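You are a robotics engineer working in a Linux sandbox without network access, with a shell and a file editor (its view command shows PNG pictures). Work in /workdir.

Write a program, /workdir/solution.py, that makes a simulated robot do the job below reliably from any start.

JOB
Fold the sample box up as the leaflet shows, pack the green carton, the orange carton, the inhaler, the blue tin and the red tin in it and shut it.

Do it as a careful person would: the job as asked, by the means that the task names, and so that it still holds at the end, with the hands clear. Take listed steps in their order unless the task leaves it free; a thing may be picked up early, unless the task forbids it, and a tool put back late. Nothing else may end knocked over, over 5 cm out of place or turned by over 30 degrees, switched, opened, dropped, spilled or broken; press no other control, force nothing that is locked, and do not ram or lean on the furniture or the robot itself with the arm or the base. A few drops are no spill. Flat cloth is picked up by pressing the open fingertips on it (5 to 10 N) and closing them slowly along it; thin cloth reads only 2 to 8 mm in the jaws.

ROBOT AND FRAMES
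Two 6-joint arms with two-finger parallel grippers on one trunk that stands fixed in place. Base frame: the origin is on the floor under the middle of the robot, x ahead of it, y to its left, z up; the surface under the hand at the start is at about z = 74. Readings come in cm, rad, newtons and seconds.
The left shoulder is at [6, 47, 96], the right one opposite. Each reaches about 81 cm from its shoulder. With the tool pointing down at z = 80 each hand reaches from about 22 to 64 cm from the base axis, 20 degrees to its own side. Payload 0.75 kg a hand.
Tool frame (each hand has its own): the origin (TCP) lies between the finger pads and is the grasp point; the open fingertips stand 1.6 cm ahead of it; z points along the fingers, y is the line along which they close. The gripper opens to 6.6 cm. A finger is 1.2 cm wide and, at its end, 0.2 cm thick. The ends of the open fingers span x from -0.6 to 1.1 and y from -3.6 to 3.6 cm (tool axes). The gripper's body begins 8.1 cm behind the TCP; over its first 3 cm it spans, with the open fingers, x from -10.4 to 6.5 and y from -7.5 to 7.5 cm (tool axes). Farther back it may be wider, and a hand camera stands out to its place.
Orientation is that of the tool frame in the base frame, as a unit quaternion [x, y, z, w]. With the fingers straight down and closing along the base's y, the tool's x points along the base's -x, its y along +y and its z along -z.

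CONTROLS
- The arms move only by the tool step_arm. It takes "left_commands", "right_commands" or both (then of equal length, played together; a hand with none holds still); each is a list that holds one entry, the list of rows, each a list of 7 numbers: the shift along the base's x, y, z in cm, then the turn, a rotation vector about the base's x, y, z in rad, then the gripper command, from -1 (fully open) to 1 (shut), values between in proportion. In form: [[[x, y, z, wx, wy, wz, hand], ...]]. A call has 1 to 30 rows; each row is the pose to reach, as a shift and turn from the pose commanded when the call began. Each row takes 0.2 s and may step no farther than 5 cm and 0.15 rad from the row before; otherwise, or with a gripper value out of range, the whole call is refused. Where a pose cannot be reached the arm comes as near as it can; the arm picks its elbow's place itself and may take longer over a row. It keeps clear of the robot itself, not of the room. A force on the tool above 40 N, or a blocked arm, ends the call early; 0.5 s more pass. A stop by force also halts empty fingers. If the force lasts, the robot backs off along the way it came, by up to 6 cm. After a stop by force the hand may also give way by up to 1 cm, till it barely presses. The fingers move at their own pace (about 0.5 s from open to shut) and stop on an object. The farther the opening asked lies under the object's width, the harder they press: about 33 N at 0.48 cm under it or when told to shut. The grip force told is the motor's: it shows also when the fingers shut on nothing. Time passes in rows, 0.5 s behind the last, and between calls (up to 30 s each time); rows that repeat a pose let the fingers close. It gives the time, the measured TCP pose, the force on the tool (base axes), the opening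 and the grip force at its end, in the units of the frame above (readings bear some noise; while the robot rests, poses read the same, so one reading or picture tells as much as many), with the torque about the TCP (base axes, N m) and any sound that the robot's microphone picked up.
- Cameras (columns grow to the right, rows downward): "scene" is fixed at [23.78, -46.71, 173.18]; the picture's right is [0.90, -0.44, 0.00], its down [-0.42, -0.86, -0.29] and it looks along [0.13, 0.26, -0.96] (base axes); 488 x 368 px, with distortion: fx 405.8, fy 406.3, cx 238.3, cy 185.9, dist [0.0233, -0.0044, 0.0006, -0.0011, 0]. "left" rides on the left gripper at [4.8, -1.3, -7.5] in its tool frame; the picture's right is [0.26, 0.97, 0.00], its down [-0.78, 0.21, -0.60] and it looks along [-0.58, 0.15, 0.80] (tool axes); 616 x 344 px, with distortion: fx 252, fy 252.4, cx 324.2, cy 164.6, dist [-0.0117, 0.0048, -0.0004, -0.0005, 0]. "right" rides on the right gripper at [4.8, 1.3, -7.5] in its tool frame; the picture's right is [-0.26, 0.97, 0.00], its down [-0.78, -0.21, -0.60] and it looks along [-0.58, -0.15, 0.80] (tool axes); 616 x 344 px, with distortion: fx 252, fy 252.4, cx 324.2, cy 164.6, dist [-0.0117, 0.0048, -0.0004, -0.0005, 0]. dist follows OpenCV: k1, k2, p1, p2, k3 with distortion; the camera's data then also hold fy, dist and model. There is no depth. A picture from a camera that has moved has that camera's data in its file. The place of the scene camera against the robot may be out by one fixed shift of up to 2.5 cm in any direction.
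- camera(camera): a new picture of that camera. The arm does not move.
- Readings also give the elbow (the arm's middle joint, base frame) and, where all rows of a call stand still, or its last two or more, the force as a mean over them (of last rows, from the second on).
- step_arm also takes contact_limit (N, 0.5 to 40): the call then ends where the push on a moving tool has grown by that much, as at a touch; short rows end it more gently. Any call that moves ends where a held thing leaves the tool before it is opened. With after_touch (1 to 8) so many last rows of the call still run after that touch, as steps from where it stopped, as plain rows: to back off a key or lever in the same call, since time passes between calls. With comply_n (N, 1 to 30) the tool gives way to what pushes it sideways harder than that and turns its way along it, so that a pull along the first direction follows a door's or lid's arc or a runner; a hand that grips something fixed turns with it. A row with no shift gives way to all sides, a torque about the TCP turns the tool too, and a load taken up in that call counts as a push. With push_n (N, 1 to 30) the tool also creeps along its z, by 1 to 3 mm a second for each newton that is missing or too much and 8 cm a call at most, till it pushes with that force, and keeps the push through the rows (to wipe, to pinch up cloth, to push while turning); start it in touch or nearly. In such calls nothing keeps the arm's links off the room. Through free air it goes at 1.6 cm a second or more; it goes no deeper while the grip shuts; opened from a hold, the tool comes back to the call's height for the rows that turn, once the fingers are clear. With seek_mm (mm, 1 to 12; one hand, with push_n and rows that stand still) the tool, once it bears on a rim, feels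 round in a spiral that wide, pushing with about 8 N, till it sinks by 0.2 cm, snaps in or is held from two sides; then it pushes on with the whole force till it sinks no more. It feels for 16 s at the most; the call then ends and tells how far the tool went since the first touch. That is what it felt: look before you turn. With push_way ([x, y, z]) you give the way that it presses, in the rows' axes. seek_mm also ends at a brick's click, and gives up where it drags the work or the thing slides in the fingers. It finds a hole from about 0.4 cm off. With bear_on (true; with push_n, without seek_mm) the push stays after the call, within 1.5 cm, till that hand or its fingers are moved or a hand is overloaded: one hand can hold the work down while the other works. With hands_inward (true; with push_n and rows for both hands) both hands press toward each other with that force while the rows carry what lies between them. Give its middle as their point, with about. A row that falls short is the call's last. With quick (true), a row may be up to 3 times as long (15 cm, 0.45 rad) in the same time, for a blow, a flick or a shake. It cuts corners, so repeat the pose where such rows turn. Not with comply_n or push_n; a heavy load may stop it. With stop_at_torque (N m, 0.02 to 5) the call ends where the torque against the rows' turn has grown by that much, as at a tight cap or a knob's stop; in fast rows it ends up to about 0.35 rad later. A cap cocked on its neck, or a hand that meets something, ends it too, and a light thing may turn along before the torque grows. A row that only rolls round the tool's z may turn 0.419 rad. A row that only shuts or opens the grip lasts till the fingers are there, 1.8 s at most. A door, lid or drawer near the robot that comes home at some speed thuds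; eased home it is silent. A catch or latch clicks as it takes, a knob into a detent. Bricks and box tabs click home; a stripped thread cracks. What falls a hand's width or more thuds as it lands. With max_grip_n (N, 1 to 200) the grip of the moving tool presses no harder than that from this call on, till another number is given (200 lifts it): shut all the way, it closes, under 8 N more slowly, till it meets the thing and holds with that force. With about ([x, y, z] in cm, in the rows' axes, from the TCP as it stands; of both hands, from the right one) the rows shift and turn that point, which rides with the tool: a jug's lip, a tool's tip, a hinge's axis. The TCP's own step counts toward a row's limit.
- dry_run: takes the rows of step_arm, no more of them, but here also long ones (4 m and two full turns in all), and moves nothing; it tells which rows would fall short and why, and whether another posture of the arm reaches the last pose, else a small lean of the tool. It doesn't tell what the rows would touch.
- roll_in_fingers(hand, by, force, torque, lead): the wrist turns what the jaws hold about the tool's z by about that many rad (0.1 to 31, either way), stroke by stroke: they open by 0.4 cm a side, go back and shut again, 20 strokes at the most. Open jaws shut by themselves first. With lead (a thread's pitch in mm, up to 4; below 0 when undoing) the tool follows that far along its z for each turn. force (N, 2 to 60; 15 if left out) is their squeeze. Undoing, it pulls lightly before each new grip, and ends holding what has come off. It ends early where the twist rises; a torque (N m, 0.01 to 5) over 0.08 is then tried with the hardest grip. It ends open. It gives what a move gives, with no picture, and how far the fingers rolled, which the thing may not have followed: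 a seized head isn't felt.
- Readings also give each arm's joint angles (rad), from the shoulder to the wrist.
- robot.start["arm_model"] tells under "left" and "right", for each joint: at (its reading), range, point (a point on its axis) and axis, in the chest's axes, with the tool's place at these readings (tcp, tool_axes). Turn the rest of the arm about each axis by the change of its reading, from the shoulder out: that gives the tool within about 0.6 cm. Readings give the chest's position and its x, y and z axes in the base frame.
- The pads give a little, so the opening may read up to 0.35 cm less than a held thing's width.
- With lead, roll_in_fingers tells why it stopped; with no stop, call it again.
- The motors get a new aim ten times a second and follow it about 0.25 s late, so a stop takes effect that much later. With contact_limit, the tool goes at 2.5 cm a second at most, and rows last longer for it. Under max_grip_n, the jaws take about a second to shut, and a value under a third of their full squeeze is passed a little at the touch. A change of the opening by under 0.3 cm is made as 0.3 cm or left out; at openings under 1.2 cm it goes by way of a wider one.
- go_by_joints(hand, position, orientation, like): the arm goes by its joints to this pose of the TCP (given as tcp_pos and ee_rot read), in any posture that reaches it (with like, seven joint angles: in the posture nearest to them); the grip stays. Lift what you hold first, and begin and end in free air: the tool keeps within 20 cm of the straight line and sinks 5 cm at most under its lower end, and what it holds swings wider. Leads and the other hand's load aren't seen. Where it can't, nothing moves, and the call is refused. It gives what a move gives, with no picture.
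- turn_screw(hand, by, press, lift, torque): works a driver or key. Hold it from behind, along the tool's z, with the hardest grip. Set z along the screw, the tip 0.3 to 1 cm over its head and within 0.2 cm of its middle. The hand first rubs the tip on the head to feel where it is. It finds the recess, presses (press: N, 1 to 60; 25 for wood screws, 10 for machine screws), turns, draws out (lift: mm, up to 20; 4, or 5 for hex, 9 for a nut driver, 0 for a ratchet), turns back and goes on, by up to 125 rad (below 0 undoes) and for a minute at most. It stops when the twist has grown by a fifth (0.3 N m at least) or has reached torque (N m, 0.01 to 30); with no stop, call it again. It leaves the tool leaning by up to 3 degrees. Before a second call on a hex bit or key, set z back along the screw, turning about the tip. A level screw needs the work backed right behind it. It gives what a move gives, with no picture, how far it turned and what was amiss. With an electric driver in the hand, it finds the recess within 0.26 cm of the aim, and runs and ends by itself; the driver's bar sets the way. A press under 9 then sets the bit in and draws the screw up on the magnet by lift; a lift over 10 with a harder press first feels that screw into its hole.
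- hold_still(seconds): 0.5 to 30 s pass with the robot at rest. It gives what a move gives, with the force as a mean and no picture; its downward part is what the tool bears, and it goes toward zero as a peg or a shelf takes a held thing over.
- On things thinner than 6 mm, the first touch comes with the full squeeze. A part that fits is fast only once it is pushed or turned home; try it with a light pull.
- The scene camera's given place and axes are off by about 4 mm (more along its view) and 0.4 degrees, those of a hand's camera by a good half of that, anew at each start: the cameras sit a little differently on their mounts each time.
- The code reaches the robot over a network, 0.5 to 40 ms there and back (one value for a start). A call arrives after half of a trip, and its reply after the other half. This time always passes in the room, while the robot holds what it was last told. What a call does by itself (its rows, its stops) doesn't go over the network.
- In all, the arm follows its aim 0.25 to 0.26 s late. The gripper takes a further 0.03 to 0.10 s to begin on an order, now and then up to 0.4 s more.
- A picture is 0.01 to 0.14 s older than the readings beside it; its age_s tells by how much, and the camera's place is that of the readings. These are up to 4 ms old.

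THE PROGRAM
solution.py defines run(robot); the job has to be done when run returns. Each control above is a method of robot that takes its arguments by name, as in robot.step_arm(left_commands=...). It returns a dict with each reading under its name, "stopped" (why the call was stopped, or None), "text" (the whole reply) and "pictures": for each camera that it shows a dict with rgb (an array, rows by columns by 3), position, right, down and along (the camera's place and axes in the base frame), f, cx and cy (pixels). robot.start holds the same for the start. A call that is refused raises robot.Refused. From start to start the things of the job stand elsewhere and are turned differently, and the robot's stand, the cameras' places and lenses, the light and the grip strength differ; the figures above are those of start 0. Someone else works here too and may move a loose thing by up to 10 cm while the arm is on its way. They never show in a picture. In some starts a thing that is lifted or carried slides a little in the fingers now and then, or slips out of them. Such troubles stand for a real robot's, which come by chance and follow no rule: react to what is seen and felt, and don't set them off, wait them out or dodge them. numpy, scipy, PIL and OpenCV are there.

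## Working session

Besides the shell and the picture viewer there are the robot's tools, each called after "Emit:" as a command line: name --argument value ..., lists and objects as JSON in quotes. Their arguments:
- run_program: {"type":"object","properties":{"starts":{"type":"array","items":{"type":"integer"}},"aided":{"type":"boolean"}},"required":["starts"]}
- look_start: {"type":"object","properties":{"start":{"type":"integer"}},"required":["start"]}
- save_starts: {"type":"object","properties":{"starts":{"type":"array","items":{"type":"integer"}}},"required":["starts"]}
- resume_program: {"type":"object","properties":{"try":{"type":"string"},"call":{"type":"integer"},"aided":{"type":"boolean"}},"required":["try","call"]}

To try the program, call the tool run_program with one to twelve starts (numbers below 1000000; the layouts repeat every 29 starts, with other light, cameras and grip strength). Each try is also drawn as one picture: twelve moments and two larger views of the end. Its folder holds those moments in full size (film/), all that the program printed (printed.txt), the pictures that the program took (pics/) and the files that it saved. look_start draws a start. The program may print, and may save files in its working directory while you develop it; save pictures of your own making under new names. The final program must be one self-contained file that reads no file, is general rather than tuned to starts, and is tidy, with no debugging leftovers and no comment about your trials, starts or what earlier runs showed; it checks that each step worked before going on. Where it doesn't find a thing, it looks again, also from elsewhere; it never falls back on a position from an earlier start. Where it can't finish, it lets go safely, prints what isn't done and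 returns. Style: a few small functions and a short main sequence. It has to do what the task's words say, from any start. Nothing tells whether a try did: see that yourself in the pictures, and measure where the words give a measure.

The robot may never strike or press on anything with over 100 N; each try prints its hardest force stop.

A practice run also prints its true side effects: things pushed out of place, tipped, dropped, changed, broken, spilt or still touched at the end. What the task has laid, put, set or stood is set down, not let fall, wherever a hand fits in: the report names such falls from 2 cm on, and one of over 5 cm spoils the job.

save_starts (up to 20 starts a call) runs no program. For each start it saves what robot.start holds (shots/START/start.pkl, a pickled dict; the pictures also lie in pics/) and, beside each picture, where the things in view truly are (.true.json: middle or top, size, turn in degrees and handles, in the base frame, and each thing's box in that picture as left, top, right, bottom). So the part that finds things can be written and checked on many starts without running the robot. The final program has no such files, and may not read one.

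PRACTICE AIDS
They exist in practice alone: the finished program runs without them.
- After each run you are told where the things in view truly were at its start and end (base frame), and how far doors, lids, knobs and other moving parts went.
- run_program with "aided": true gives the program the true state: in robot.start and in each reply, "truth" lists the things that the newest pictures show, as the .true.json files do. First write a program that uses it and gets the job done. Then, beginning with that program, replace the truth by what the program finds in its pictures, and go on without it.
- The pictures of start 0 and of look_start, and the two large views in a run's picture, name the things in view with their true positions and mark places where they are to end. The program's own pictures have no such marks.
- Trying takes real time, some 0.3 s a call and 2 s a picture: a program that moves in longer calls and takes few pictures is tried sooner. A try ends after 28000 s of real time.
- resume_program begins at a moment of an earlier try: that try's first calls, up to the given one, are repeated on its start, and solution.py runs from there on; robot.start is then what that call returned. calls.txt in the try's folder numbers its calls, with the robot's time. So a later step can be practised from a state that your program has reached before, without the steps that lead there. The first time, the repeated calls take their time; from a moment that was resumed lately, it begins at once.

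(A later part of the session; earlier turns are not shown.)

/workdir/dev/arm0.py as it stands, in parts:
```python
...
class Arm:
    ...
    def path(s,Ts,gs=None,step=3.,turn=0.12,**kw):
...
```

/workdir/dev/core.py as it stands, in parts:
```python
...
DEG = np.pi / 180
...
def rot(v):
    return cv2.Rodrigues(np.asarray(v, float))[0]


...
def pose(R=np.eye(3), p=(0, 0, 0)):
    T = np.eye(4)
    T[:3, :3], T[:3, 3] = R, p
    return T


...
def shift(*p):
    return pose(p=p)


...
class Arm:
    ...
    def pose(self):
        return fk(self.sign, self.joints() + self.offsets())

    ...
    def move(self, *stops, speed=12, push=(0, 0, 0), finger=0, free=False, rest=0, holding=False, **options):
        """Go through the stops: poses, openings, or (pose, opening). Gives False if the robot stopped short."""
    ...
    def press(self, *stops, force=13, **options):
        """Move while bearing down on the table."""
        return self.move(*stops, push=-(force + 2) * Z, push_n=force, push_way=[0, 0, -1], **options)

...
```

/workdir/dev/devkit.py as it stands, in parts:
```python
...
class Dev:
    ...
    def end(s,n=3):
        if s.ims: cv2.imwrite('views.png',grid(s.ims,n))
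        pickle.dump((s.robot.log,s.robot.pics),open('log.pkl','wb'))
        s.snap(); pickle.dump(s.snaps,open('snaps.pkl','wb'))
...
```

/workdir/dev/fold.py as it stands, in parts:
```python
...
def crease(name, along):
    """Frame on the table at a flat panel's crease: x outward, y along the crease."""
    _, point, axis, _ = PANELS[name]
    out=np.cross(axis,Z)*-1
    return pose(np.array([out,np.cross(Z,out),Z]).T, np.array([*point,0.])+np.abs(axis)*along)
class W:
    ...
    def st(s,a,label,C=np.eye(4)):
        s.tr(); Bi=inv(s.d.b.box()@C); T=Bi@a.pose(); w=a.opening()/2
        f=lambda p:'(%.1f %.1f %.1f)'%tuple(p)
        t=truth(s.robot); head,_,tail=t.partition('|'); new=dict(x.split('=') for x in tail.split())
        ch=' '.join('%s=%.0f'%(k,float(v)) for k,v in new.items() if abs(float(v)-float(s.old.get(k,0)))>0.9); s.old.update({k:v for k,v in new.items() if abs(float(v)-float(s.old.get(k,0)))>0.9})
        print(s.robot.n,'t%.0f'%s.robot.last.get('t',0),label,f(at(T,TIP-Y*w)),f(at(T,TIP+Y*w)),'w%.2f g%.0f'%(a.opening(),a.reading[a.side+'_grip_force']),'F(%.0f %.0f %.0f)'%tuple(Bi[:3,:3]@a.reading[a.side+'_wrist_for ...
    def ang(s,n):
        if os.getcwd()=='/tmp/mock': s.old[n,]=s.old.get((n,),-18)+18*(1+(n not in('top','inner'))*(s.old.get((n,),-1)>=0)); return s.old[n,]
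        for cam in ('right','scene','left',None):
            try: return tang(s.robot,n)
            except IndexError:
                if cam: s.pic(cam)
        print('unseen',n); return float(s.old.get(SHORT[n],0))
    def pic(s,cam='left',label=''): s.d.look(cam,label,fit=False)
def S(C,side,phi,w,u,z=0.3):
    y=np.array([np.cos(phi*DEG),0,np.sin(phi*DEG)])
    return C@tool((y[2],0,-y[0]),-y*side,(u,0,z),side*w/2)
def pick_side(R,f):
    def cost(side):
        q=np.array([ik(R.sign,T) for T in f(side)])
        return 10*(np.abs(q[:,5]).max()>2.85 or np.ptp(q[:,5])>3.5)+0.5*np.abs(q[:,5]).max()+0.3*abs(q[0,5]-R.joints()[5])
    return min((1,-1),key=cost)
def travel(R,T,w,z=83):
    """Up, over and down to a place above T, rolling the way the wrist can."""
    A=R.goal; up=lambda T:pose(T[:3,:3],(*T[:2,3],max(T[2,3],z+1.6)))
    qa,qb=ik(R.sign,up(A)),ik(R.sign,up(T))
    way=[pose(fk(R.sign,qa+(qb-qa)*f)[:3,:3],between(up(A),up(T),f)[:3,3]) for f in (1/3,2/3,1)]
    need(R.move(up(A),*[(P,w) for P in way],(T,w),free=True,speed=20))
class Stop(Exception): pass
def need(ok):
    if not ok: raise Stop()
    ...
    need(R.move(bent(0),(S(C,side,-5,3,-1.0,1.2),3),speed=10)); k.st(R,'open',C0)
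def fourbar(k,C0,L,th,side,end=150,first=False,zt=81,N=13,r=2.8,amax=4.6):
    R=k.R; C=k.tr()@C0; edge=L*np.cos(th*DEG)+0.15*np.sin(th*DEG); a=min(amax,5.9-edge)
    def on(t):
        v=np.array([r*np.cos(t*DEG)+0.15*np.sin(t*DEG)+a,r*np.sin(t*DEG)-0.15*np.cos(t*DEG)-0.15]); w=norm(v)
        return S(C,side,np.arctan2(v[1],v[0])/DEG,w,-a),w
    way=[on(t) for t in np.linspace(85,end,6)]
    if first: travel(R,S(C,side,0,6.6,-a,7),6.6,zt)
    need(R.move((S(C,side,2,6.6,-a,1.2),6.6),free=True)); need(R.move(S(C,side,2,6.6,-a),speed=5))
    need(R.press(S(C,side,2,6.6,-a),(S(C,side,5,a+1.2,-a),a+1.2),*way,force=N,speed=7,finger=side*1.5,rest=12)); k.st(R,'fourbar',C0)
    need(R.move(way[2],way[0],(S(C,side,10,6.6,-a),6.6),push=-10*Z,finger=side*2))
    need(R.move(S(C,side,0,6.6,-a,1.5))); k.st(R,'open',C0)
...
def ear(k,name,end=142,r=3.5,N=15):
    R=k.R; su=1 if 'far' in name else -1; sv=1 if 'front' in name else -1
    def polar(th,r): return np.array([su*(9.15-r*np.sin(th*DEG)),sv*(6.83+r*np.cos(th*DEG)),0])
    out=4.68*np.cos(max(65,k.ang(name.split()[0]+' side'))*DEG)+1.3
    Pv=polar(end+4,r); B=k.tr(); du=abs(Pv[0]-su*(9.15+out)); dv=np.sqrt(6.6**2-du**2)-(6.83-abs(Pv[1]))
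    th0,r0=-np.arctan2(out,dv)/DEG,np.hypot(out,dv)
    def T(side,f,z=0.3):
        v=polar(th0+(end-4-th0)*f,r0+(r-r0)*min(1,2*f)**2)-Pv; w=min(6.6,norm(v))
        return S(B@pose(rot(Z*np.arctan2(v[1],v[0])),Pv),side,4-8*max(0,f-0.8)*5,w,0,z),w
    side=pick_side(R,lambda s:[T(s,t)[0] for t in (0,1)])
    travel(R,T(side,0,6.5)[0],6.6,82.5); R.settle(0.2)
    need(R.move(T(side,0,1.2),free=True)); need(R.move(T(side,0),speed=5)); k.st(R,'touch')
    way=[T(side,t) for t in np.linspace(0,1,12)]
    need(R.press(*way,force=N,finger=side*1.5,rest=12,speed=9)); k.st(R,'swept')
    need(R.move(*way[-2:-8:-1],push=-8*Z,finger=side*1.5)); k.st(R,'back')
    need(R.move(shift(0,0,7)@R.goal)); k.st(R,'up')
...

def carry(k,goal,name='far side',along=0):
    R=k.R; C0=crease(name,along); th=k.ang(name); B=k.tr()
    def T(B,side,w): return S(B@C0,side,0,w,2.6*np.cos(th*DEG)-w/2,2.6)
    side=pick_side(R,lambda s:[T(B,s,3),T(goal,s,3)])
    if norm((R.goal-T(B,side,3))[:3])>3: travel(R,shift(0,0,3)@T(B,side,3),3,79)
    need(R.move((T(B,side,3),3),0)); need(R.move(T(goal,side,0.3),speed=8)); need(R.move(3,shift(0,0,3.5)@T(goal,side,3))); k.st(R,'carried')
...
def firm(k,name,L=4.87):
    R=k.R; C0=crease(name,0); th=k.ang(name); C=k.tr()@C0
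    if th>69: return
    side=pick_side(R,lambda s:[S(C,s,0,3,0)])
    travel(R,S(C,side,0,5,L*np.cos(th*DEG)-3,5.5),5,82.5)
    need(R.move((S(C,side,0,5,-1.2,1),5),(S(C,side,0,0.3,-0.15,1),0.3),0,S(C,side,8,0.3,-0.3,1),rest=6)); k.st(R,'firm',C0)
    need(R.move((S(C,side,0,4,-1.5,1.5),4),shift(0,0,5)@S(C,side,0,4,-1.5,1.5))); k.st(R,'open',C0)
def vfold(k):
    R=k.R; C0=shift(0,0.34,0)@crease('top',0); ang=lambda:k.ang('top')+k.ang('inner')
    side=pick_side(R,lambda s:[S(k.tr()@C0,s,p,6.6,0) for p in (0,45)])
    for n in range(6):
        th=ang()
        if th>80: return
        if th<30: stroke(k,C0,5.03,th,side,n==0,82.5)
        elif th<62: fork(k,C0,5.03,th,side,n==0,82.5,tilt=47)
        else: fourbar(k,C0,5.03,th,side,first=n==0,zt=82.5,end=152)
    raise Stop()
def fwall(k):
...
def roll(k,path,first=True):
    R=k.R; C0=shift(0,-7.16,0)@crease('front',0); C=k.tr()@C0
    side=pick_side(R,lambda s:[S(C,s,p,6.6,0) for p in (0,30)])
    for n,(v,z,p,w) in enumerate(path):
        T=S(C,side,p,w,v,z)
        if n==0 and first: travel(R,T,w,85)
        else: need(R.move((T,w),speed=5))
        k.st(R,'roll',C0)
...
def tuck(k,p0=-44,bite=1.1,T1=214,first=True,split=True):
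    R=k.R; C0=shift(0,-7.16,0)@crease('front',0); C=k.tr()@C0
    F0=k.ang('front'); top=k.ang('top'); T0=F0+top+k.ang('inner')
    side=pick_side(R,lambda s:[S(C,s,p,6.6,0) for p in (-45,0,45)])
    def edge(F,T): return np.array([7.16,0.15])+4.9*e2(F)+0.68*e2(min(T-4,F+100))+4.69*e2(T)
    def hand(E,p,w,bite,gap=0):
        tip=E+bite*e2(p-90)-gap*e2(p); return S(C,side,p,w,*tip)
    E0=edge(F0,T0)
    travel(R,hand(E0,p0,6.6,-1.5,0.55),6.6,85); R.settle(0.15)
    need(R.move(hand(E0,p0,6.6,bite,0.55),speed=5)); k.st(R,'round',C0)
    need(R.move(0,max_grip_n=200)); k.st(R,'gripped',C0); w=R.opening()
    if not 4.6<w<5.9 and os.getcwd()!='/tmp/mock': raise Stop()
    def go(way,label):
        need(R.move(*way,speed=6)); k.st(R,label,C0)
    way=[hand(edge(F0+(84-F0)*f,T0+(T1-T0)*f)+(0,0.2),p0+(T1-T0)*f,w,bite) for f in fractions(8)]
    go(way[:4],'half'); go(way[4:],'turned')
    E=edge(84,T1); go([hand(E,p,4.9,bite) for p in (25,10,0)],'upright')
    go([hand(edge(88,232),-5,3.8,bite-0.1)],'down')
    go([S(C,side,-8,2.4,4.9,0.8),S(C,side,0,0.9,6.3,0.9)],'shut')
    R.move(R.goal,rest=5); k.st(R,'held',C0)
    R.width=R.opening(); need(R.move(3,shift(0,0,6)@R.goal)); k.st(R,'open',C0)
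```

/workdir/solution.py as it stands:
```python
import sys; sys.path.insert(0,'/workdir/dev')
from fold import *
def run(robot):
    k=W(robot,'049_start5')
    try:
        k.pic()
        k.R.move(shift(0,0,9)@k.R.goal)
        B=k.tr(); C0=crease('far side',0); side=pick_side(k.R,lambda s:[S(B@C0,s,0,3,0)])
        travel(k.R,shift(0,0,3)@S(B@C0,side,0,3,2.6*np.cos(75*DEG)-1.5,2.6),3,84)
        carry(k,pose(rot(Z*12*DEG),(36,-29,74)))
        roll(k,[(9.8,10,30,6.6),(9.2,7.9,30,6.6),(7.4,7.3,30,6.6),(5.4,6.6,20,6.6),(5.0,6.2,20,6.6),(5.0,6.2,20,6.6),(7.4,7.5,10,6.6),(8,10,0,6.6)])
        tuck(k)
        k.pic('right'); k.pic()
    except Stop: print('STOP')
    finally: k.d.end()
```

Emit:
resume_program --try "049_start5" --call 233 --aided true

```text
start 5: the program ran to its end; ended at 368 s after 28 calls; force stops 0; side effects: none; picture: runs/051_start5/film.png
truly, at the start (base frame, cm): sample box middle [37.1, -15.0, 74.1], turned -174.0 degrees; green carton middle [53.1, 24.6, 75.8], turned -61.0 degrees; sample box inside top [37.1, -15.2, 74.3], turned -174.0 degrees; orange carton middle [47.3, 21.4, 75.8], turned -61.0 degrees; inhaler middle [41.5, 17.7, 75.8], turned -61.0 degrees; blue tin middle [33.6, 18.1, 75.8], turned -61.0 degrees; red tin middle [37.1, 11.6, 75.8], turned -61.0 degrees; sample box front wall middle [36.0, -5.5, 74.1], turned to -0.0 degrees (shut 90.0, open 0.0); sample box wall top middle [35.7, -2.7, 74.1], turned to -0.0 degrees (shut 90.0, open 0.0); sample box inner wall middle [35.4, 0.0, 74.1], turned to 0.0 degrees (shut 90.0, open 0.0); sample box right front ear middle [24.5, -6.6, 74.1], turned to -0.0 degrees (shut 90.0, open 0.0); sample box right side middle [25.5, -16.3, 74.1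], turned to 0.0 degrees (shut 90.0, open 0.0); sample box left front ear middle [47.5, -4.1, 74.1], turned to -0.0 degrees (shut 90.0, open 0.0); sample box left side middle [48.6, -13.8, 74.1], turned to 0.0 degrees (shut 90.0, open 0.0); sample box back wall middle [38.2, -24.6, 74.1], turned to -0.0 degrees (shut 90.0, open 0.0); sample box right back ear middle [26.6, -25.8, 74.1], turned to 0.0 degrees (shut 90.0, open 0.0)
truly, at the end (base frame, cm): sample box middle [37.1, -34.1, 74.2], turned -169.0 degrees; green carton middle [53.1, 24.6, 75.8], turned -61.0 degrees; sample box inside top [37.2, -34.2, 74.3], turned -169.0 degrees; orange carton middle [47.3, 21.4, 75.8], turned -61.0 degrees; inhaler middle [41.5, 17.7, 75.8], turned -61.0 degrees; blue tin middle [33.6, 18.1, 75.8], turned -61.0 degrees; red tin middle [37.1, 11.6, 75.8], turned -61.0 degrees; sample box inner wall middle [34.9, -23.1, 79.1], turned to 1.6 degrees (shut 90.0, open 0.0); sample box wall top middle [34.8, -22.7, 76.4], turned to 74.7 degrees (shut 90.0, open 0.0); sample box front wall middle [35.3, -24.8, 75.1], turned to 23.3 degrees (shut 90.0, open 0.0); sample box right front ear middle [28.8, -28.0, 77.2], turned to 75.5 degrees (shut 90.0, open 0.0); sample box left front ear middle [42.6, -25.0, 77.3], turned to 71.0 degrees (shut 90.0, open 0.0); sample board middle [43.6, 19.4, 74.4], turned -61.0 degrees; sample box right side middle [27.6, -36.0, 76.6], turned to 76.7 degrees (shut 90.0, open 0.0); sample box left side middle [46.8, -32.1, 76.5], turned to 73.6 degrees (shut 90.0, open 0.0); sample box left back ear middle [45.8, -40.1, 77.3], turned to 73.5 degrees (shut 90.0, open 0.0)
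truly, parts that move: sample box front wall turns from 90 (shut) to 0 (open) degrees: -0 at the start, -0 to 79.9 on the way, 23.3 at the end; sample box wall top turns from 90 (shut) to 0 (open) degrees: -0 at the start, -0 to 88.2 on the way, 74.7 at the end; sample box inner wall turns from 90 (shut) to 0 (open) degrees: 0 at the start, 0 to 5.6 on the way, 1.6 at the end; sample box right front ear turns from 90 (shut) to 0 (open) degrees: -0 at the start, -0 to 115.9 on the way, 75.5 at the end; sample box right side turns from 90 (shut) to 0 (open) degrees: 0 at the start, 0 to 80.3 on the way, 76.7 at the end; sample box left front ear turns from 90 (shut) to 0 (open) degrees: -0 at the start, -0 to 119.2 on the way, 71 at the end; sample box left side turns from 90 (shut) to 0 (open) degrees: 0 at the start, 0 to 89 on the way, 73.6 at the end; sample box back wall turns from 90 (shut) to 0 (open) degrees: -0 at the start, -0.2 to 0.8 on the way, -0.2 at the end
```

```bash
cd /workdir; cat runs/051_start5/log.txt
```

```text
resumed at 233
240 t338 carried (11.2 -0.1 6.4) (8.2 -0.1 6.4) w3.00 g0 F(0 1 -5) [35.8, -28.8, 74.2] 12  front=44 top=62 inner=2 FS=74 FFE=72 FBE=74 NS=76 NFE=75
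241 t342 roll (10.1 -0.0 10.3) (15.8 -0.0 13.5) w6.60 g0 F(3 -8 -3) [35.8, -28.8, 74.2] 12  
242 t344 roll (9.3 -0.1 8.0) (15.0 -0.1 11.3) w6.59 g0 F(1 -1 4) [35.8, -28.8, 74.2] 12  front=38 top=75 FFE=67
243 t345 roll (7.4 -0.2 7.4) (13.1 -0.2 10.7) w6.59 g0 F(2 -2 2) [35.7, -28.9, 74.1] 12  front=45 top=86 inner=4 FS=73 FFE=73
244 t346 roll (5.9 -0.1 7.0) (12.0 -0.1 9.2) w6.57 g0 F(-2 6 5) [35.9, -29.1, 74.1] 12  front=58 top=88 FFE=91 NFE=88
245 t346 roll (5.5 -0.2 6.6) (11.6 -0.2 8.9) w6.57 g0 F(1 -2 9) [35.9, -29.1, 74.1] 12  front=63 FS=74 FFE=98 NFE=95
246 t347 roll (5.4 -0.2 6.6) (11.6 -0.2 8.9) w6.57 g0 F(0 -2 9) [35.9, -29.1, 74.1] 12  
247 t348 roll (7.8 -0.1 7.6) (14.3 -0.1 8.8) w6.60 g0 F(-4 7 1) [35.8, -29.2, 74.1] 12  front=48 top=78 FFE=74 NFE=76
248 t349 roll (8.4 -0.0 10.1) (15.0 -0.0 10.1) w6.60 g0 F(-4 7 1) [35.8, -29.2, 74.1] 12  
250 t353 round (5.8 -0.0 7.6) (10.5 -0.0 3.0) w6.60 g0 F(2 -1 2) [35.8, -29.2, 74.1] 12  
251 t355 gripped (6.5 0.1 7.1) (10.3 0.1 3.3) w5.34 g27 F(2 -1 2) [35.9, -29.5, 74.4] 12 tilt 1  front=43 top=82 inner=5 FFE=71
252 t357 half (2.7 -0.0 4.8) (8.0 -0.1 4.6) w5.29 g25 F(4 -7 -2) [35.8, -28.3, 74.3] 12 tilt 1  front=80 top=84 FS=79 FFE=119 NS=80 NFE=116
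  ! 253 stopped in row 8 (right hand): the held thing left the tool; the commanded pose  []
254 t360 turned (10.3 -0.2 3.8) (10.5 -0.2 4.0) w0.22 g27 F(1 -1 3) [36.9, -33.6, 74.2] 12  front=47 top=81 inner=2 FS=74 FFE=72 NS=77 NFE=76
255 t362 upright (11.7 -0.1 1.8) (11.9 -0.1 1.8) w0.22 g27 F(-2 8 4) [37.1, -35.1, 74.2] 11  front=19 top=71 FFE=71
256 t363 down (12.0 -0.1 0.8) (12.2 -0.1 0.8) w0.22 g27 F(-3 6 3) [37.2, -35.4, 74.2] 11  front=6 top=78
257 t364 shut (11.8 -0.1 1.6) (12.0 -0.1 1.6) w0.22 g27 F(3 -7 -4) [37.2, -34.2, 74.2] 12  front=16 top=74
258 t366 held (11.8 -0.2 1.6) (12.0 -0.1 1.6) w0.22 g27 F(3 -7 -4) [37.2, -34.1, 74.2] 12  
259 t368 open (10.3 -0.0 7.5) (13.2 -0.0 7.5) w2.96 g0 F(0 -2 -5) [37.1, -34.1, 74.2] 11  front=23 top=75
```

```bash
cd /workdir; cat runs/049_start5/solution.py; cat runs/048_start5/solution.py; head -40 runs/049_start5/log.txt | cut -c1-170; tail -12 runs/047_start5/log.txt| cut -c1-170
```

```text
import sys; sys.path.insert(0,'/workdir/dev')
from fold import *
def run(robot):
    k=W(robot,'047_start5')
    try:
        for n in ('near front ear','far front ear','far back ear','near back ear'):
            ear(k,n); k.pic(); firm(k,n.split()[0]+' side')
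        vfold(k); k.pic('scene')
        fwall(k); k.pic('scene'); k.pic()
    except Stop: print('STOP')
    finally: k.d.end()
import sys; sys.path.insert(0,'/workdir/dev')
from fold import *
def run(robot):
    k=W(robot,'047_start5')
    try:
        for n in ('near front ear','far front ear','far back ear','near back ear'):
            ear(k,n); k.pic(); firm(k,n.split()[0]+' side')
        vfold(k); k.pic('scene')
        fwall(k); k.pic('scene'); k.pic()
    except Stop: print('STOP')
    finally: k.d.end()
resumed at 142
145 t147 touch (-7.6 4.3 0.4) (-11.4 9.6 0.9) w6.60 g0 F(-0 1 8) [39.9, -15.2, 74.1] -1  NS=77 NFE=3 NBE=-1
147 t156 swept (-7.1 4.3 0.4) (-6.7 4.7 0.4) w0.65 g10 F(-1 -2 16) [39.2, -15.8, 74.4] -6 tilt 2  front=2 back=-2 NFE=132
148 t159 back (-7.5 3.9 0.4) (-7.4 8.9 0.7) w5.04 g1 F(-5 -7 13) [39.5, -15.7, 74.1] -5  front=0 NS=72 NFE=75
149 t160 up (-7.1 4.4 7.9) (-7.0 9.4 8.2) w5.02 g0 F(0 1 -6) [39.5, -15.7, 74.1] -5  FS=74
153 t164 touch (8.7 4.6 0.7) (13.3 9.3 1.1) w6.60 g0 F(1 1 3) [38.7, -16.7, 74.2] 2  FS=59
155 t172 swept (8.2 5.2 0.4) (7.8 5.8 0.4) w0.75 g19 F(9 6 16) [40.1, -18.3, 74.4] 12 tilt 2  front=3 FS=66 FFE=118
156 t175 back (8.5 4.2 0.4) (9.6 9.2 0.7) w5.13 g1 F(-5 -5 11) [39.9, -18.4, 74.1] 12  front=1 FS=64 FFE=66
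157 t176 up (8.6 4.7 8.0) (9.7 9.7 8.3) w5.10 g0 F(1 1 -5) [39.9, -18.4, 74.2] 12  
160 t184 firm (0.4 0.0 1.2) (0.1 0.0 1.1) w0.36 g4 F(12 5 1) [39.6, -18.4, 74.2] 12  FS=92
161 t186 open (3.0 -0.2 6.6) (-1.0 -0.2 6.6) w4.06 g0 F(2 -0 -6) [39.7, -18.2, 74.2] 12  FS=75
164 t190 touch (13.1 -9.3 0.8) (8.9 -4.2 0.3) w6.60 g0 F(2 0 2) [38.4, -18.0, 74.1] 9  FS=58 FBE=-1
166 t198 swept (7.8 -5.2 0.4) (8.6 -4.4 0.4) w1.12 g20 F(3 -1 17) [38.6, -17.9, 74.4] 6 tilt 2  back=2 FS=63 FBE=133
167 t202 back (8.5 -9.3 0.7) (8.5 -4.2 0.3) w5.04 g0 F(8 3 6) [38.6, -17.8, 74.1] 7  FS=62 FBE=75
168 t203 up (8.9 -9.1 8.8) (8.9 -4.0 8.4) w5.04 g0 F(0 1 -5) [38.6, -17.8, 74.1] 7  
171 t210 firm (0.4 0.0 1.4) (0.0 0.0 1.3) w0.38 g3 F(10 5 -1) [38.3, -17.6, 74.2] 6  FS=91
172 t211 open (2.7 -0.3 6.8) (-1.3 -0.3 6.8) w3.96 g0 F(2 0 -6) [38.4, -17.4, 74.2] 6  FS=75
unseen near side
178 t218 touch (-11.6 -9.2 0.8) (-7.5 -4.1 0.3) w6.60 g0 F(-2 -1 2) [38.5, -17.4, 74.1] 7  NBE=2
180 t226 swept (-6.6 -5.2 0.4) (-7.1 -4.7 0.4) w0.78 g19 F(-3 -5 14) [37.9, -17.2, 74.4] 10 tilt 2  NS=75 NBE=125
181 t229 back (-7.4 -9.1 0.6) (-7.5 -4.0 0.2) w5.11 g0 F(3 3 5) [37.9, -17.1, 74.1] 10  NS=71 NBE=71
182 t230 up (-7.2 -9.1 8.2) (-7.2 -4.0 7.8) w5.11 g0 F(-1 0 -6) [37.9, -17.1, 74.1] 10  
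186 t235 edge (-1.6 0.2 0.6) (5.0 0.1 0.2) w6.60 g0 F(13 -10 5) [37.9, -17.3, 74.1] 10  
187 t238 caught (-1.2 0.2 0.3) (4.9 0.2 0.2) w6.08 g7 F(10 -8 17) [37.9, -17.3, 74.1] 10  top=2
188 t241 stroke (0.2 0.3 0.7) (0.2 0.3 0.7) w0.00 g5 F(0 0 3) [37.8, -17.7, 74.2] 11  top=10
190 t244 open (0.1 -0.5 2.3) (6.7 -0.6 2.2) w6.60 g0 F(-8 9 1) [37.8, -17.7, 74.2] 11  
192 t247 edge (-1.7 0.5 0.6) (4.9 0.5 0.1) w6.60 g0 F(13 -10 4) [37.8, -17.9, 74.2] 11  
193 t249 caught (-1.1 0.4 0.4) (5.0 0.4 0.3) w6.04 g6 F(9 -8 15) [37.8, -18.0, 74.1] 11  top=12 inner=1
194 t253 stroke (-0.1 0.2 0.5) (3.2 0.2 4.0) w4.78 g10 F(4 -3 17) [37.8, -18.4, 74.2] 11  top=47 inner=15 FFE=65 NFE=74
196 t256 open (-0.0 -0.4 2.3) (6.4 -0.5 2.4) w6.40 g0 F(-8 9 1) [37.8, -18.4, 74.2] 11  top=21 inner=1
198 t258 edge (-2.0 0.5 0.7) (4.6 0.4 0.2) w6.60 g0 F(11 -10 4) [37.8, -18.4, 74.2] 11  
199 t260 caught (-1.7 0.4 0.3) (4.3 0.5 0.2) w6.04 g7 F(3 -2 18) [37.8, -18.3, 74.1] 11  top=22 inner=3
200 t264 stroke (-0.2 0.5 0.5) (2.8 0.5 3.7) w4.36 g9 F(3 -1 16) [37.9, -19.1, 74.2] 12  top=62 inner=13 NBE=70
202 t267 open (-0.1 -0.1 2.0) (6.5 -0.1 2.0) w6.60 g0 F(-8 8 2) [37.9, -19.1, 74.2] 12  front=-0 top=23 inner=2 FBE=74
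204 t269 edge (-2.2 0.4 0.6) (4.4 0.3 0.1) w6.60 g0 F(13 -12 4) [37.9, -19.1, 74.2] 12  
205 t272 caught (-1.8 0.3 0.3) (4.0 0.4 0.2) w5.82 g1 F(7 -7 17) [37.9, -19.1, 74.1] 12  top=28
206 t276 stroke (-0.6 0.5 0.5) (-0.4 0.5 0.7) w0.26 g11 F(-6 3 17) [37.9, -19.4, 74.1] 12  top=126 inner=9 FFE=79 NFE=79
208 t280 open (-0.5 0.2 1.3) (6.1 0.3 1.2) w6.60 g0 F(-7 8 3) [37.9, -19.5, 74.2] 10  top=66 inner=4 FS=74 FFE=66 NFE=75
211 t287 fourbar (-3.7 0.0 0.4) (-2.2 -0.0 1.7) w1.98 g0 F(3 -1 15) [37.7, -19.6, 74.2] 10  top=139 inner=9 FFE=88 NFE=88
213 t290 open (-3.6 -0.1 1.7) (3.0 -0.1 1.7) w6.57 g0 F(-6 8 2) [37.7, -19.8, 74.2] 10  top=77 inner=4 FFE=66 NFE=75
156 t171 swept (8.4 5.2 0.3) (8.0 5.6 0.4) w0.55 g10 F(-5 -0 14) [39.2, -17.7, 74.2] 10  FFE=130
158 t174 back (8.4 5.1 0.3) (8.6 9.4 0.8) w4.32 g0 F(-4 -2 9) [39.2, -17.9, 74.1] 9  FFE=73
159 t176 up (8.9 5.4 7.9) (9.3 9.8 8.4) w4.37 g0 F(6 3 -5) [39.2, -18.0, 74.2] 9  
162 t180 touch (13.9 -9.8 0.9) (9.6 -4.8 0.5) w6.58 g0 F(3 1 4) [37.4, -18.1, 75.0] 8 tilt 6  back=2 FS=14 FW=1
164 t188 swept (9.2 -4.5 0.4) (9.3 -4.3 0.3) w0.20 g0 F(-6 -5 15) [37.2, -18.6, 74.1] 7  FS=5
166 t191 back (8.9 -9.1 0.8) (9.2 -4.7 0.3) w4.52 g0 F(11 3 7) [37.5, -18.2, 74.1] 8  
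167 t192 up (9.2 -9.0 8.4) (9.5 -4.5 7.9) w4.54 g0 F(0 1 -5) [37.5, -18.2, 74.1] 8  FS=24
unseen near side
173 t196 touch (-12.1 -9.5 0.8) (-7.8 -4.6 0.4) w6.58 g0 F(0 1 4) [37.7, -18.1, 74.1] 9  
175 t204 swept (-7.3 -5.2 0.4) (-7.6 -4.9 0.3) w0.42 g3 F(4 0 15) [37.3, -18.1, 74.1] 12  back=0 NBE=137
177 t207 back (-7.7 -9.2 0.8) (-7.8 -4.7 0.3) w4.52 g0 F(2 2 12) [37.1, -17.8, 74.1] 11  FFE=71 NBE=77
178 t208 up (-7.4 -9.1 8.1) (-7.4 -4.5 7.6) w4.58 g0 F(-0 0 -6) [37.1, -17.8, 74.1] 11  
```

```bash
cd /workdir; python - <<'E'
import re
s=open('dev/fold.py').read()
s=s.replace("if th>69: return\n    side=pick_side(R,lambda s:[S(C,s,0,3,0)])","if th>80: return\n    side=pick_side(R,lambda s:[S(C,s,0,3,0)])")
s=s.replace("S(C,side,8,0.3,-0.3,1),rest=6)","S(C,side,14,0.3,-0.35,1),rest=6)")
s=s.replace("need(R.move(*way,speed=6)); k.st(R,label,C0)","ok=R.move(*way,speed=6,holding=label not in('down','shut')); k.st(R,label,C0); need(ok)")
s=s.replace("go(way[:4],'half'); go(way[4:],'turned')","for i in range(4): go(way[2*i:2*i+2],'turn')")
s=s.replace("""    if norm((R.goal-T(B,side,3))[:3])>3: travel(R,shift(0,0,3)@T(B,side,3),3,79)""","""    if norm((R.goal-T(B,side,3))[:3])>3: travel(R,shift(0,0,3)@T(B,side,3),3,zt)""").replace("name='far side',along=0):","name='far side',along=0,zt=84):")
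open('dev/fold.py','w').write(s)
E
cat > solution.py <<'E'
import sys; sys.path.insert(0,'/workdir/dev')
from fold import *
def run(robot):
    k=W(robot,'047_start5')
    try:
        for n in ('near side','far side'):
            C0=crease(n,0); side=pick_side(k.R,lambda s:[S(k.tr()@C0,s,p,6.6,0) for p in (0,45)])
            fourbar(k,C0,4.87,k.ang(n),side,end=156,first=True); k.pic()
        for n in ('far front ear','far back ear','near back ear','near front ear'):
            ear(k,n); k.pic(); firm(k,n.split()[0]+' side')
        vfold(k); k.pic('scene')
        fwall(k); k.pic('scene'); k.pic()
        carry(k,pose(rot(Z*12*DEG),(36,-29,74)))
        roll(k,[(9.8,10,30,6.6),(9.2,7.9,30,6.6),(7.4,7.3,30,6.6),(5.4,6.6,20,6.6),(5.0,6.2,20,6.6),(5.0,6.2,20,6.6),(7.4,7.5,10,6.6),(8,10,0,6.6)])
        tuck(k)
        k.pic('right'); k.pic()
    except Stop: print('STOP')
    finally: k.d.end()
E
python dev/mock.py 047_start5 142 | tail -3
```

```text
call 256 right LIMIT [ 1.    1.56  0.28 -0.92  2.5   0.66]
call 257 right LIMIT [ 0.98  1.24  0.65 -0.57  2.17  0.93]
mock ok; calls 263 t 367
```

Emit:
resume_program --try "047_start5" --call 142 --aided true

```text
start 5: the program ran to its end; ended at 159 s after 14 calls; force stops 1, the hardest at 40 N; side effects: ws box left side is still touched; picture: runs/052_start5/film.png
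truly, at the start (base frame, cm): sample box middle [37.1, -15.0, 74.1], turned -174.0 degrees; green carton middle [53.1, 24.6, 75.8], turned -61.0 degrees; sample box inside top [37.1, -15.2, 74.3], turned -174.0 degrees; orange carton middle [47.3, 21.4, 75.8], turned -61.0 degrees; inhaler middle [41.5, 17.7, 75.8], turned -61.0 degrees; blue tin middle [33.6, 18.1, 75.8], turned -61.0 degrees; red tin middle [37.1, 11.6, 75.8], turned -61.0 degrees; sample box front wall middle [36.0, -5.5, 74.1], turned to -0.0 degrees (shut 90.0, open 0.0); sample box wall top middle [35.7, -2.7, 74.1], turned to -0.0 degrees (shut 90.0, open 0.0); sample box inner wall middle [35.4, 0.0, 74.1], turned to 0.0 degrees (shut 90.0, open 0.0); sample box right front ear middle [24.5, -6.6, 74.1], turned to -0.0 degrees (shut 90.0, open 0.0); sample box right side middle [25.5, -16.3, 74.1], turned to 0.0 degrees (shut 90.0, open 0.0); sample box left front ear middle [47.5, -4.1, 74.1], turned to -0.0 degrees (shut 90.0, open 0.0); sample box left side middle [48.6, -13.8, 74.1], turned to 0.0 degrees (shut 90.0, open 0.0); sample box back wall middle [38.2, -24.6, 74.1], turned to -0.0 degrees (shut 90.0, open 0.0); sample box right back ear middle [26.6, -25.8, 74.1], turned to 0.0 degrees (shut 90.0, open 0.0)
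truly, at the end (base frame, cm): sample box middle [40.3, -15.3, 74.1], turned 179.0 degrees; green carton middle [53.1, 24.6, 75.8], turned -61.0 degrees; sample box inside top [40.3, -15.5, 74.3], turned 179.0 degrees; orange carton middle [47.3, 21.4, 75.8], turned -61.0 degrees; inhaler middle [41.5, 17.7, 75.8], turned -61.0 degrees; blue tin middle [33.6, 18.1, 75.8], turned -61.0 degrees; red tin middle [37.1, 11.6, 75.8], turned -61.0 degrees; sample box left side middle [50.1, -15.5, 76.5], turned to 76.2 degrees (shut 90.0, open 0.0); sample box left front ear middle [50.3, -5.8, 76.5], turned to -0.7 degrees (shut 90.0, open 0.0); sample box left back ear middle [49.9, -25.1, 76.5], turned to -0.7 degrees (shut 90.0, open 0.0); sample box inner wall middle [40.6, -0.1, 74.2], turned to -0.0 degrees (shut 90.0, open 0.0); sample box front wall middle [40.5, -5.7, 74.2], turned to 0.5 degrees (shut 90.0, open 0.0); sample box back wall middle [40.1, -24.9, 74.2], turned to 0.1 degrees (shut 90.0, open 0.0); sample box wall top middle [40.6, -2.9, 74.2], turned to -0.1 degrees (shut 90.0, open 0.0); sample board middle [43.6, 19.4, 74.4], turned -61.0 degrees; sample box right side middle [30.8, -15.1, 76.6], turned to 80.4 degrees (shut 90.0, open 0.0)
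truly, parts that move: sample box front wall turns from 90 (shut) to 0 (open) degrees: -0 at the start, -0 to 0.5 on the way, 0.5 at the end; sample box wall top turns from 90 (shut) to 0 (open) degrees: -0 at the start, -0.1 to -0 on the way, -0.1 at the end; sample box inner wall turns from 90 (shut) to 0 (open) degrees: 0 at the start, 0 to 0 on the way, -0 at the end; sample box right front ear turns from 90 (shut) to 0 (open) degrees: -0 at the start, -9.4 to -0 on the way, -0.4 at the end; sample box right side turns from 90 (shut) to 0 (open) degrees: 0 at the start, 0 to 139.1 on the way, 80.4 at the end; sample box left front ear turns from 90 (shut) to 0 (open) degrees: -0 at the start, -0.7 to -0 on the way, -0.7 at the end; sample box left side turns from 90 (shut) to 0 (open) degrees: 0 at the start, 0 to 76.2 on the way, 76.2 at the end; sample box back wall turns from 90 (shut) to 0 (open) degrees: -0 at the start, -0.2 to 0.1 on the way, 0.1 at the end
```

```bash
cd /workdir; cat runs/052_start5/log.txt; python - <<'E'
import cv2,glob
fs=sorted(glob.glob('runs/052_start5/film/*'))
print(fs)
E
```

```text
resumed at 142
146 t151 fourbar (-3.9 0.0 0.4) (-1.8 0.0 1.6) w2.50 g4 F(-1 -2 17) [39.7, -15.2, 74.1] -1  FS=74 NS=139 NFE=-9 NBE=-9
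148 t154 open (-4.3 -0.2 2.2) (2.3 -0.2 2.2) w6.60 g0 F(-5 -8 -3) [40.1, -15.3, 74.2] -1  NS=80 NFE=-0 NBE=-0
unseen far side
  ! 156 stopped in row 4 (right hand): the force on the tool passed its limit at 40 N (t []
STOP
['runs/052_start5/film/00_140s.png', 'runs/052_start5/film/01_140s.png', 'runs/052_start5/film/02_151s.png', 'runs/052_start5/film/03_151s.png', 'runs/052_start5/film/04_151s.png', 'runs/052_start5/film/05_151s.png', 'runs/052_start5/film/06_154s.png', 'runs/052_start5/film/07_154s.png', 'runs/052_start5/film/08_154s.png', 'runs/052_start5/film/09_154s.png', 'runs/052_start5/film/10_159s.png', 'runs/052_start5/film/11_159s.png']
```

View /workdir/runs/052_start5/film.png

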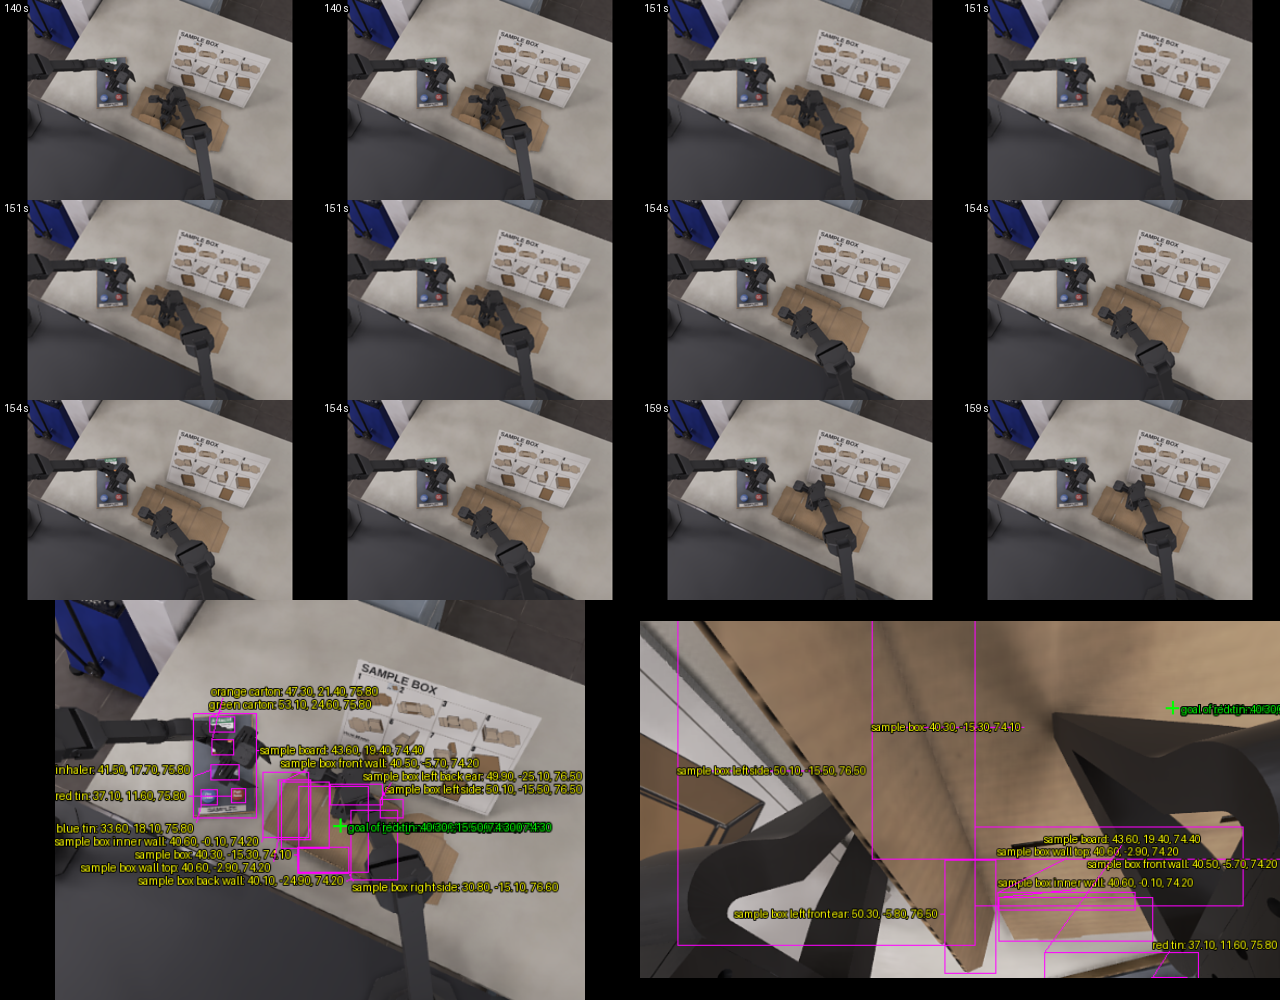

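```bash
cd /workdir; python - <<'E'
import sys,pickle; sys.path.insert(0,'dev')
from fold import *
log,pics=pickle.load(open('runs/052_start5/log.pkl','rb'))
for n,name,kw,r in log:
    rows=np.array(kw['right_commands'][0])
    print(n,len(rows),rows[-1].round(2),r['right_tcp_pos'],r['right_wrist_force'],r['right_gripper_width'],r['stopped'])
E
```

```text
143 6 [ 1.4  -0.2   5.23 -0.01  0.11 -0.01 -1.  ] [32.04, -15.4, 82.6] [-6.1, -6.2, 0.9] 6.6 None
144 3 [ 0.15  0.16 -5.72  0.01  0.03 -0.   -1.  ] [32.04, -15.25, 77.09] [-1.8, -1.3, 3.1] 6.6 None
145 1 [-0.05 -0.12 -0.98 -0.    0.   -0.   -1.  ] [32.08, -15.3, 76.14] [-3.0, -2.9, 4.0] 6.6 None
146 24 [ 2.33 -0.71 -0.7  -0.    0.48  0.01  0.28] [34.17, -15.15, 76.97] [0.9, 2.1, 17.0] 2.5 None
147 6 [-2.7  -0.01  0.32 -0.01 -0.32  0.   -1.  ] [31.66, -15.24, 76.76] [2.5, 4.9, 10.1] 6.51 None
148 2 [ 0.27  0.76  2.39  0.02 -0.21 -0.   -1.  ] [31.97, -15.23, 77.94] [5.6, 7.9, -3.4] 6.6 None
153 9 [16.14 -0.66  4.91 -0.    0.02  0.01 -1.  ] [48.09, -15.87, 83.51] [-9.8, -6.9, 0.4] 6.6 None
154 3 [-0.41  0.1  -6.82 -0.   -0.03 -0.   -1.  ] [47.81, -15.69, 76.94] [2.4, 0.5, 3.2] 6.6 None
155 1 [ 0.06  0.03 -0.89 -0.   -0.    0.   -1.  ] [47.76, -15.67, 76.14] [1.2, 0.5, 4.0] 6.6 None
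156 24 [-3.3  -1.17 -1.51 -0.06 -0.5  -0.02  0.33] [47.53, -15.64, 76.21] [-7.9, -6.4, 1.0] 6.19 stopped in row 4 (right hand): the force on the tool passed its limit at 40 N (the readings are from after the stop); the commanded pose is now the measured one
```

```bash
cd /workdir; python - <<'E'
s=open('dev/fold.py').read()
s=s.replace("end=150,first=False,zt=81,N=13,r=2.8,amax=4.6","end=150,first=False,zt=81,N=20,r=3.4,amax=4.8")
s=s.replace("need(R.move(S(C,side,2,6.6,-a),speed=5))\n    need(R.press(S(C,side,2,6.6,-a),(S(C,side,5,a+1.2,-a),a+1.2)","need(R.move(S(C,side,2,6.6,-a),speed=5,push=-N*Z,finger=-side*3))\n    need(R.press((S(C,side,5,a+1.2,-a),a+1.2)")
s=s.replace("need(R.move(T(side,0),speed=5)); k.st(R,'touch')","need(R.move(T(side,0),speed=5,push=-N*Z,finger=-side*3)); k.st(R,'touch')")
open('dev/fold.py','w').write(s)
E
python dev/mock.py 047_start5 142 | tail -1
```

```text
mock ok; calls 263 t 367
```

```bash
cd /workdir; sed -i 's/finger=-side\*3/finger=side*3/g' dev/fold.py; grep -c 'push=-N\*Z,finger=side\*3' dev/fold.py
```

```text
2
```

Emit:
resume_program --try "047_start5" --call 142 --aided true

```text
start 5: the program ran to its end; ended at 160 s after 14 calls; force stops 1, the hardest at 40 N; side effects: none; picture: runs/053_start5/film.png
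truly, at the start (base frame, cm): sample box middle [37.1, -15.0, 74.1], turned -174.0 degrees; green carton middle [53.1, 24.6, 75.8], turned -61.0 degrees; sample box inside top [37.1, -15.2, 74.3], turned -174.0 degrees; orange carton middle [47.3, 21.4, 75.8], turned -61.0 degrees; inhaler middle [41.5, 17.7, 75.8], turned -61.0 degrees; blue tin middle [33.6, 18.1, 75.8], turned -61.0 degrees; red tin middle [37.1, 11.6, 75.8], turned -61.0 degrees; sample box front wall middle [36.0, -5.5, 74.1], turned to -0.0 degrees (shut 90.0, open 0.0); sample box wall top middle [35.7, -2.7, 74.1], turned to -0.0 degrees (shut 90.0, open 0.0); sample box inner wall middle [35.4, 0.0, 74.1], turned to 0.0 degrees (shut 90.0, open 0.0); sample box right front ear middle [24.5, -6.6, 74.1], turned to -0.0 degrees (shut 90.0, open 0.0); sample box right side middle [25.5, -16.3, 74.1], turned to 0.0 degrees (shut 90.0, open 0.0); sample box left front ear middle [47.5, -4.1, 74.1], turned to -0.0 degrees (shut 90.0, open 0.0); sample box left side middle [48.6, -13.8, 74.1], turned to 0.0 degrees (shut 90.0, open 0.0); sample box back wall middle [38.2, -24.6, 74.1], turned to -0.0 degrees (shut 90.0, open 0.0); sample box right back ear middle [26.6, -25.8, 74.1], turned to 0.0 degrees (shut 90.0, open 0.0)
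truly, at the end (base frame, cm): sample box middle [40.0, -15.2, 74.1], turned 179.0 degrees; green carton middle [53.1, 24.6, 75.8], turned -61.0 degrees; sample box inside top [40.0, -15.3, 74.3], turned 179.0 degrees; orange carton middle [47.3, 21.4, 75.8], turned -61.0 degrees; inhaler middle [41.5, 17.7, 75.8], turned -61.0 degrees; blue tin middle [33.6, 18.1, 75.8], turned -61.0 degrees; red tin middle [37.1, 11.6, 75.8], turned -61.0 degrees; sample box left side middle [49.8, -15.3, 76.5], turned to 74.7 degrees (shut 90.0, open 0.0); sample box left back ear middle [49.6, -24.9, 76.5], turned to -0.7 degrees (shut 90.0, open 0.0); sample box left front ear middle [50.0, -5.6, 76.5], turned to -0.7 degrees (shut 90.0, open 0.0); sample box inner wall middle [40.2, 0.0, 74.2], turned to -0.0 degrees (shut 90.0, open 0.0); sample box front wall middle [40.1, -5.5, 74.2], turned to 0.6 degrees (shut 90.0, open 0.0); sample box back wall middle [39.8, -24.8, 74.2], turned to 0.1 degrees (shut 90.0, open 0.0); sample box wall top middle [40.2, -2.7, 74.2], turned to -0.1 degrees (shut 90.0, open 0.0); sample board middle [43.6, 19.4, 74.4], turned -61.0 degrees; sample box right side middle [30.5, -15.0, 76.6], turned to 83.6 degrees (shut 90.0, open 0.0)
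truly, parts that move: sample box front wall turns from 90 (shut) to 0 (open) degrees: -0 at the start, -0 to 0.6 on the way, 0.6 at the end; sample box wall top turns from 90 (shut) to 0 (open) degrees: -0 at the start, -0.1 to -0 on the way, -0.1 at the end; sample box inner wall turns from 90 (shut) to 0 (open) degrees: 0 at the start, 0 to 0 on the way, -0 at the end; sample box right front ear turns from 90 (shut) to 0 (open) degrees: -0 at the start, -23.9 to -0 on the way, -6.3 at the end; sample box right side turns from 90 (shut) to 0 (open) degrees: 0 at the start, 0 to 147.3 on the way, 83.6 at the end; sample box left front ear turns from 90 (shut) to 0 (open) degrees: -0 at the start, -0.7 to -0 on the way, -0.7 at the end; sample box left side turns from 90 (shut) to 0 (open) degrees: 0 at the start, 0 to 74.7 on the way, 74.7 at the end; sample box back wall turns from 90 (shut) to 0 (open) degrees: -0 at the start, -0.2 to 0.2 on the way, 0.1 at the end
```

```bash
cd /workdir; cat runs/053_start5/log.txt; cat > dev/calls.py <<'E'
import sys,pickle; sys.path.insert(0,'/workdir/dev')
from fold import *
log,pics=pickle.load(open(f'/workdir/runs/{sys.argv[1]}/log.pkl','rb'))
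a,b=int(sys.argv[2]),int(sys.argv[3])
for n,name,kw,r in log:
    if a<=n<=b and name=='step_arm':
      for sd in ('right','left'):
        if sd+'_commands' in kw:
          rows=np.array(kw[sd+'_commands'][0])
          print(n,sd[0],len(rows),rows[-1].round(2),r[sd+'_tcp_pos'],r[sd+'_wrist_force'],r[sd+'_gripper_width'],(r['stopped'] or '')[:60])
          if len(sys.argv)>4: print(rows.round(2))
E
python dev/calls.py 053_start5 155 156 v | head -14
```

```text
resumed at 142
146 t151 fourbar (-4.2 0.3 0.5) (-2.7 0.2 1.8) w2.05 g8 F(2 3 24) [39.6, -15.2, 74.1] -1  FS=74 NS=147 NFE=-24 NBE=-24
148 t154 open (-4.5 -0.1 2.3) (2.1 -0.1 2.3) w6.60 g0 F(-6 -8 -3) [39.9, -15.2, 74.2] -1  NS=84 NFE=-6 NBE=-6
unseen far side
  ! 156 stopped in row 2 (right hand): the force on the tool passed its limit at 40 N (t []
STOP
155 r 2 [-0.83 -0.75 -3.04 -0.03  0.03  0.   -1.  ] [47.52, -15.77, 76.05] [-3.4, -2.5, 26.3] 6.6 
[[-0.38 -0.37 -1.55 -0.01  0.01  0.   -1.  ]
 [-0.83 -0.75 -3.04 -0.03  0.03  0.   -1.  ]]
156 r 23 [-2.98 -0.69 -0.01 -0.04 -0.8  -0.    0.42] [47.36, -15.73, 76.3] [-7.8, -5.7, 2.4] 6.17 stopped in row 2 (right hand): the force on the tool passed 
[[-0.79 -0.16 -0.17 -0.01 -0.04 -0.   -1.  ]
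 [-1.2  -0.34 -0.03 -0.02 -0.16 -0.01 -0.7 ]
 [-1.41 -0.65  0.15 -0.03 -0.29 -0.01 -0.71]
 [-1.42 -0.88  0.42 -0.05 -0.43 -0.01 -0.73]
 [-1.39 -0.87  0.6  -0.05 -0.5  -0.01 -0.75]
 [-1.36 -0.85  0.79 -0.04 -0.57 -0.01 -0.76]
 [-1.7  -0.78  0.83 -0.04 -0.67 -0.01 -0.76]
 [-2.09 -0.73  0.74 -0.04 -0.76 -0.01 -0.56]
 [-2.47 -0.69  0.54 -0.04 -0.83 -0.   -0.33]
 [-2.79 -0.67  0.27 -0.04 -0.86 -0.   -0.09]
```

```bash
cd /workdir; python - <<'E'
s=open('dev/fold.py').read()
a=s.index("    need(R.move((S(C,side,2,6.6,-a,1.2),6.6),free=True))"); b=s.index("    need(R.move(way[2],way[0]")
s=s[:a]+"""    need(R.move((S(C,side,2,6.6,-a,0.8),6.6),free=True))
    need(R.press(*[S(C,side,2,6.6,-a)]*2,(S(C,side,5,a+1.2,-a),a+1.2),way[0],force=4,speed=6,finger=side*3)); k.st(R,'around',C0)
    need(R.press(*way[:4],force=13,speed=5,finger=side*1.5)); k.st(R,'half',C0)
    need(R.press(*way[3:],force=N,speed=4,finger=side*0,rest=12)); k.st(R,'fourbar',C0)
"""+s[b:]
s=s.replace("end=150,first=False,zt=81,N=20,r=3.4,amax=4.8","end=150,first=False,zt=81,N=18,r=3.2,amax=4.8")
s=s.replace("need(R.move(T(side,0),speed=5,push=-N*Z,finger=side*3)); k.st(R,'touch')","need(R.move(T(side,0),speed=5,push=-6*Z,finger=side*3)); k.st(R,'touch')")
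open('dev/fold.py','w').write(s)
E
python dev/mock.py 047_start5 142 | tail -1
```

```text
mock ok; calls 264 t 372
```

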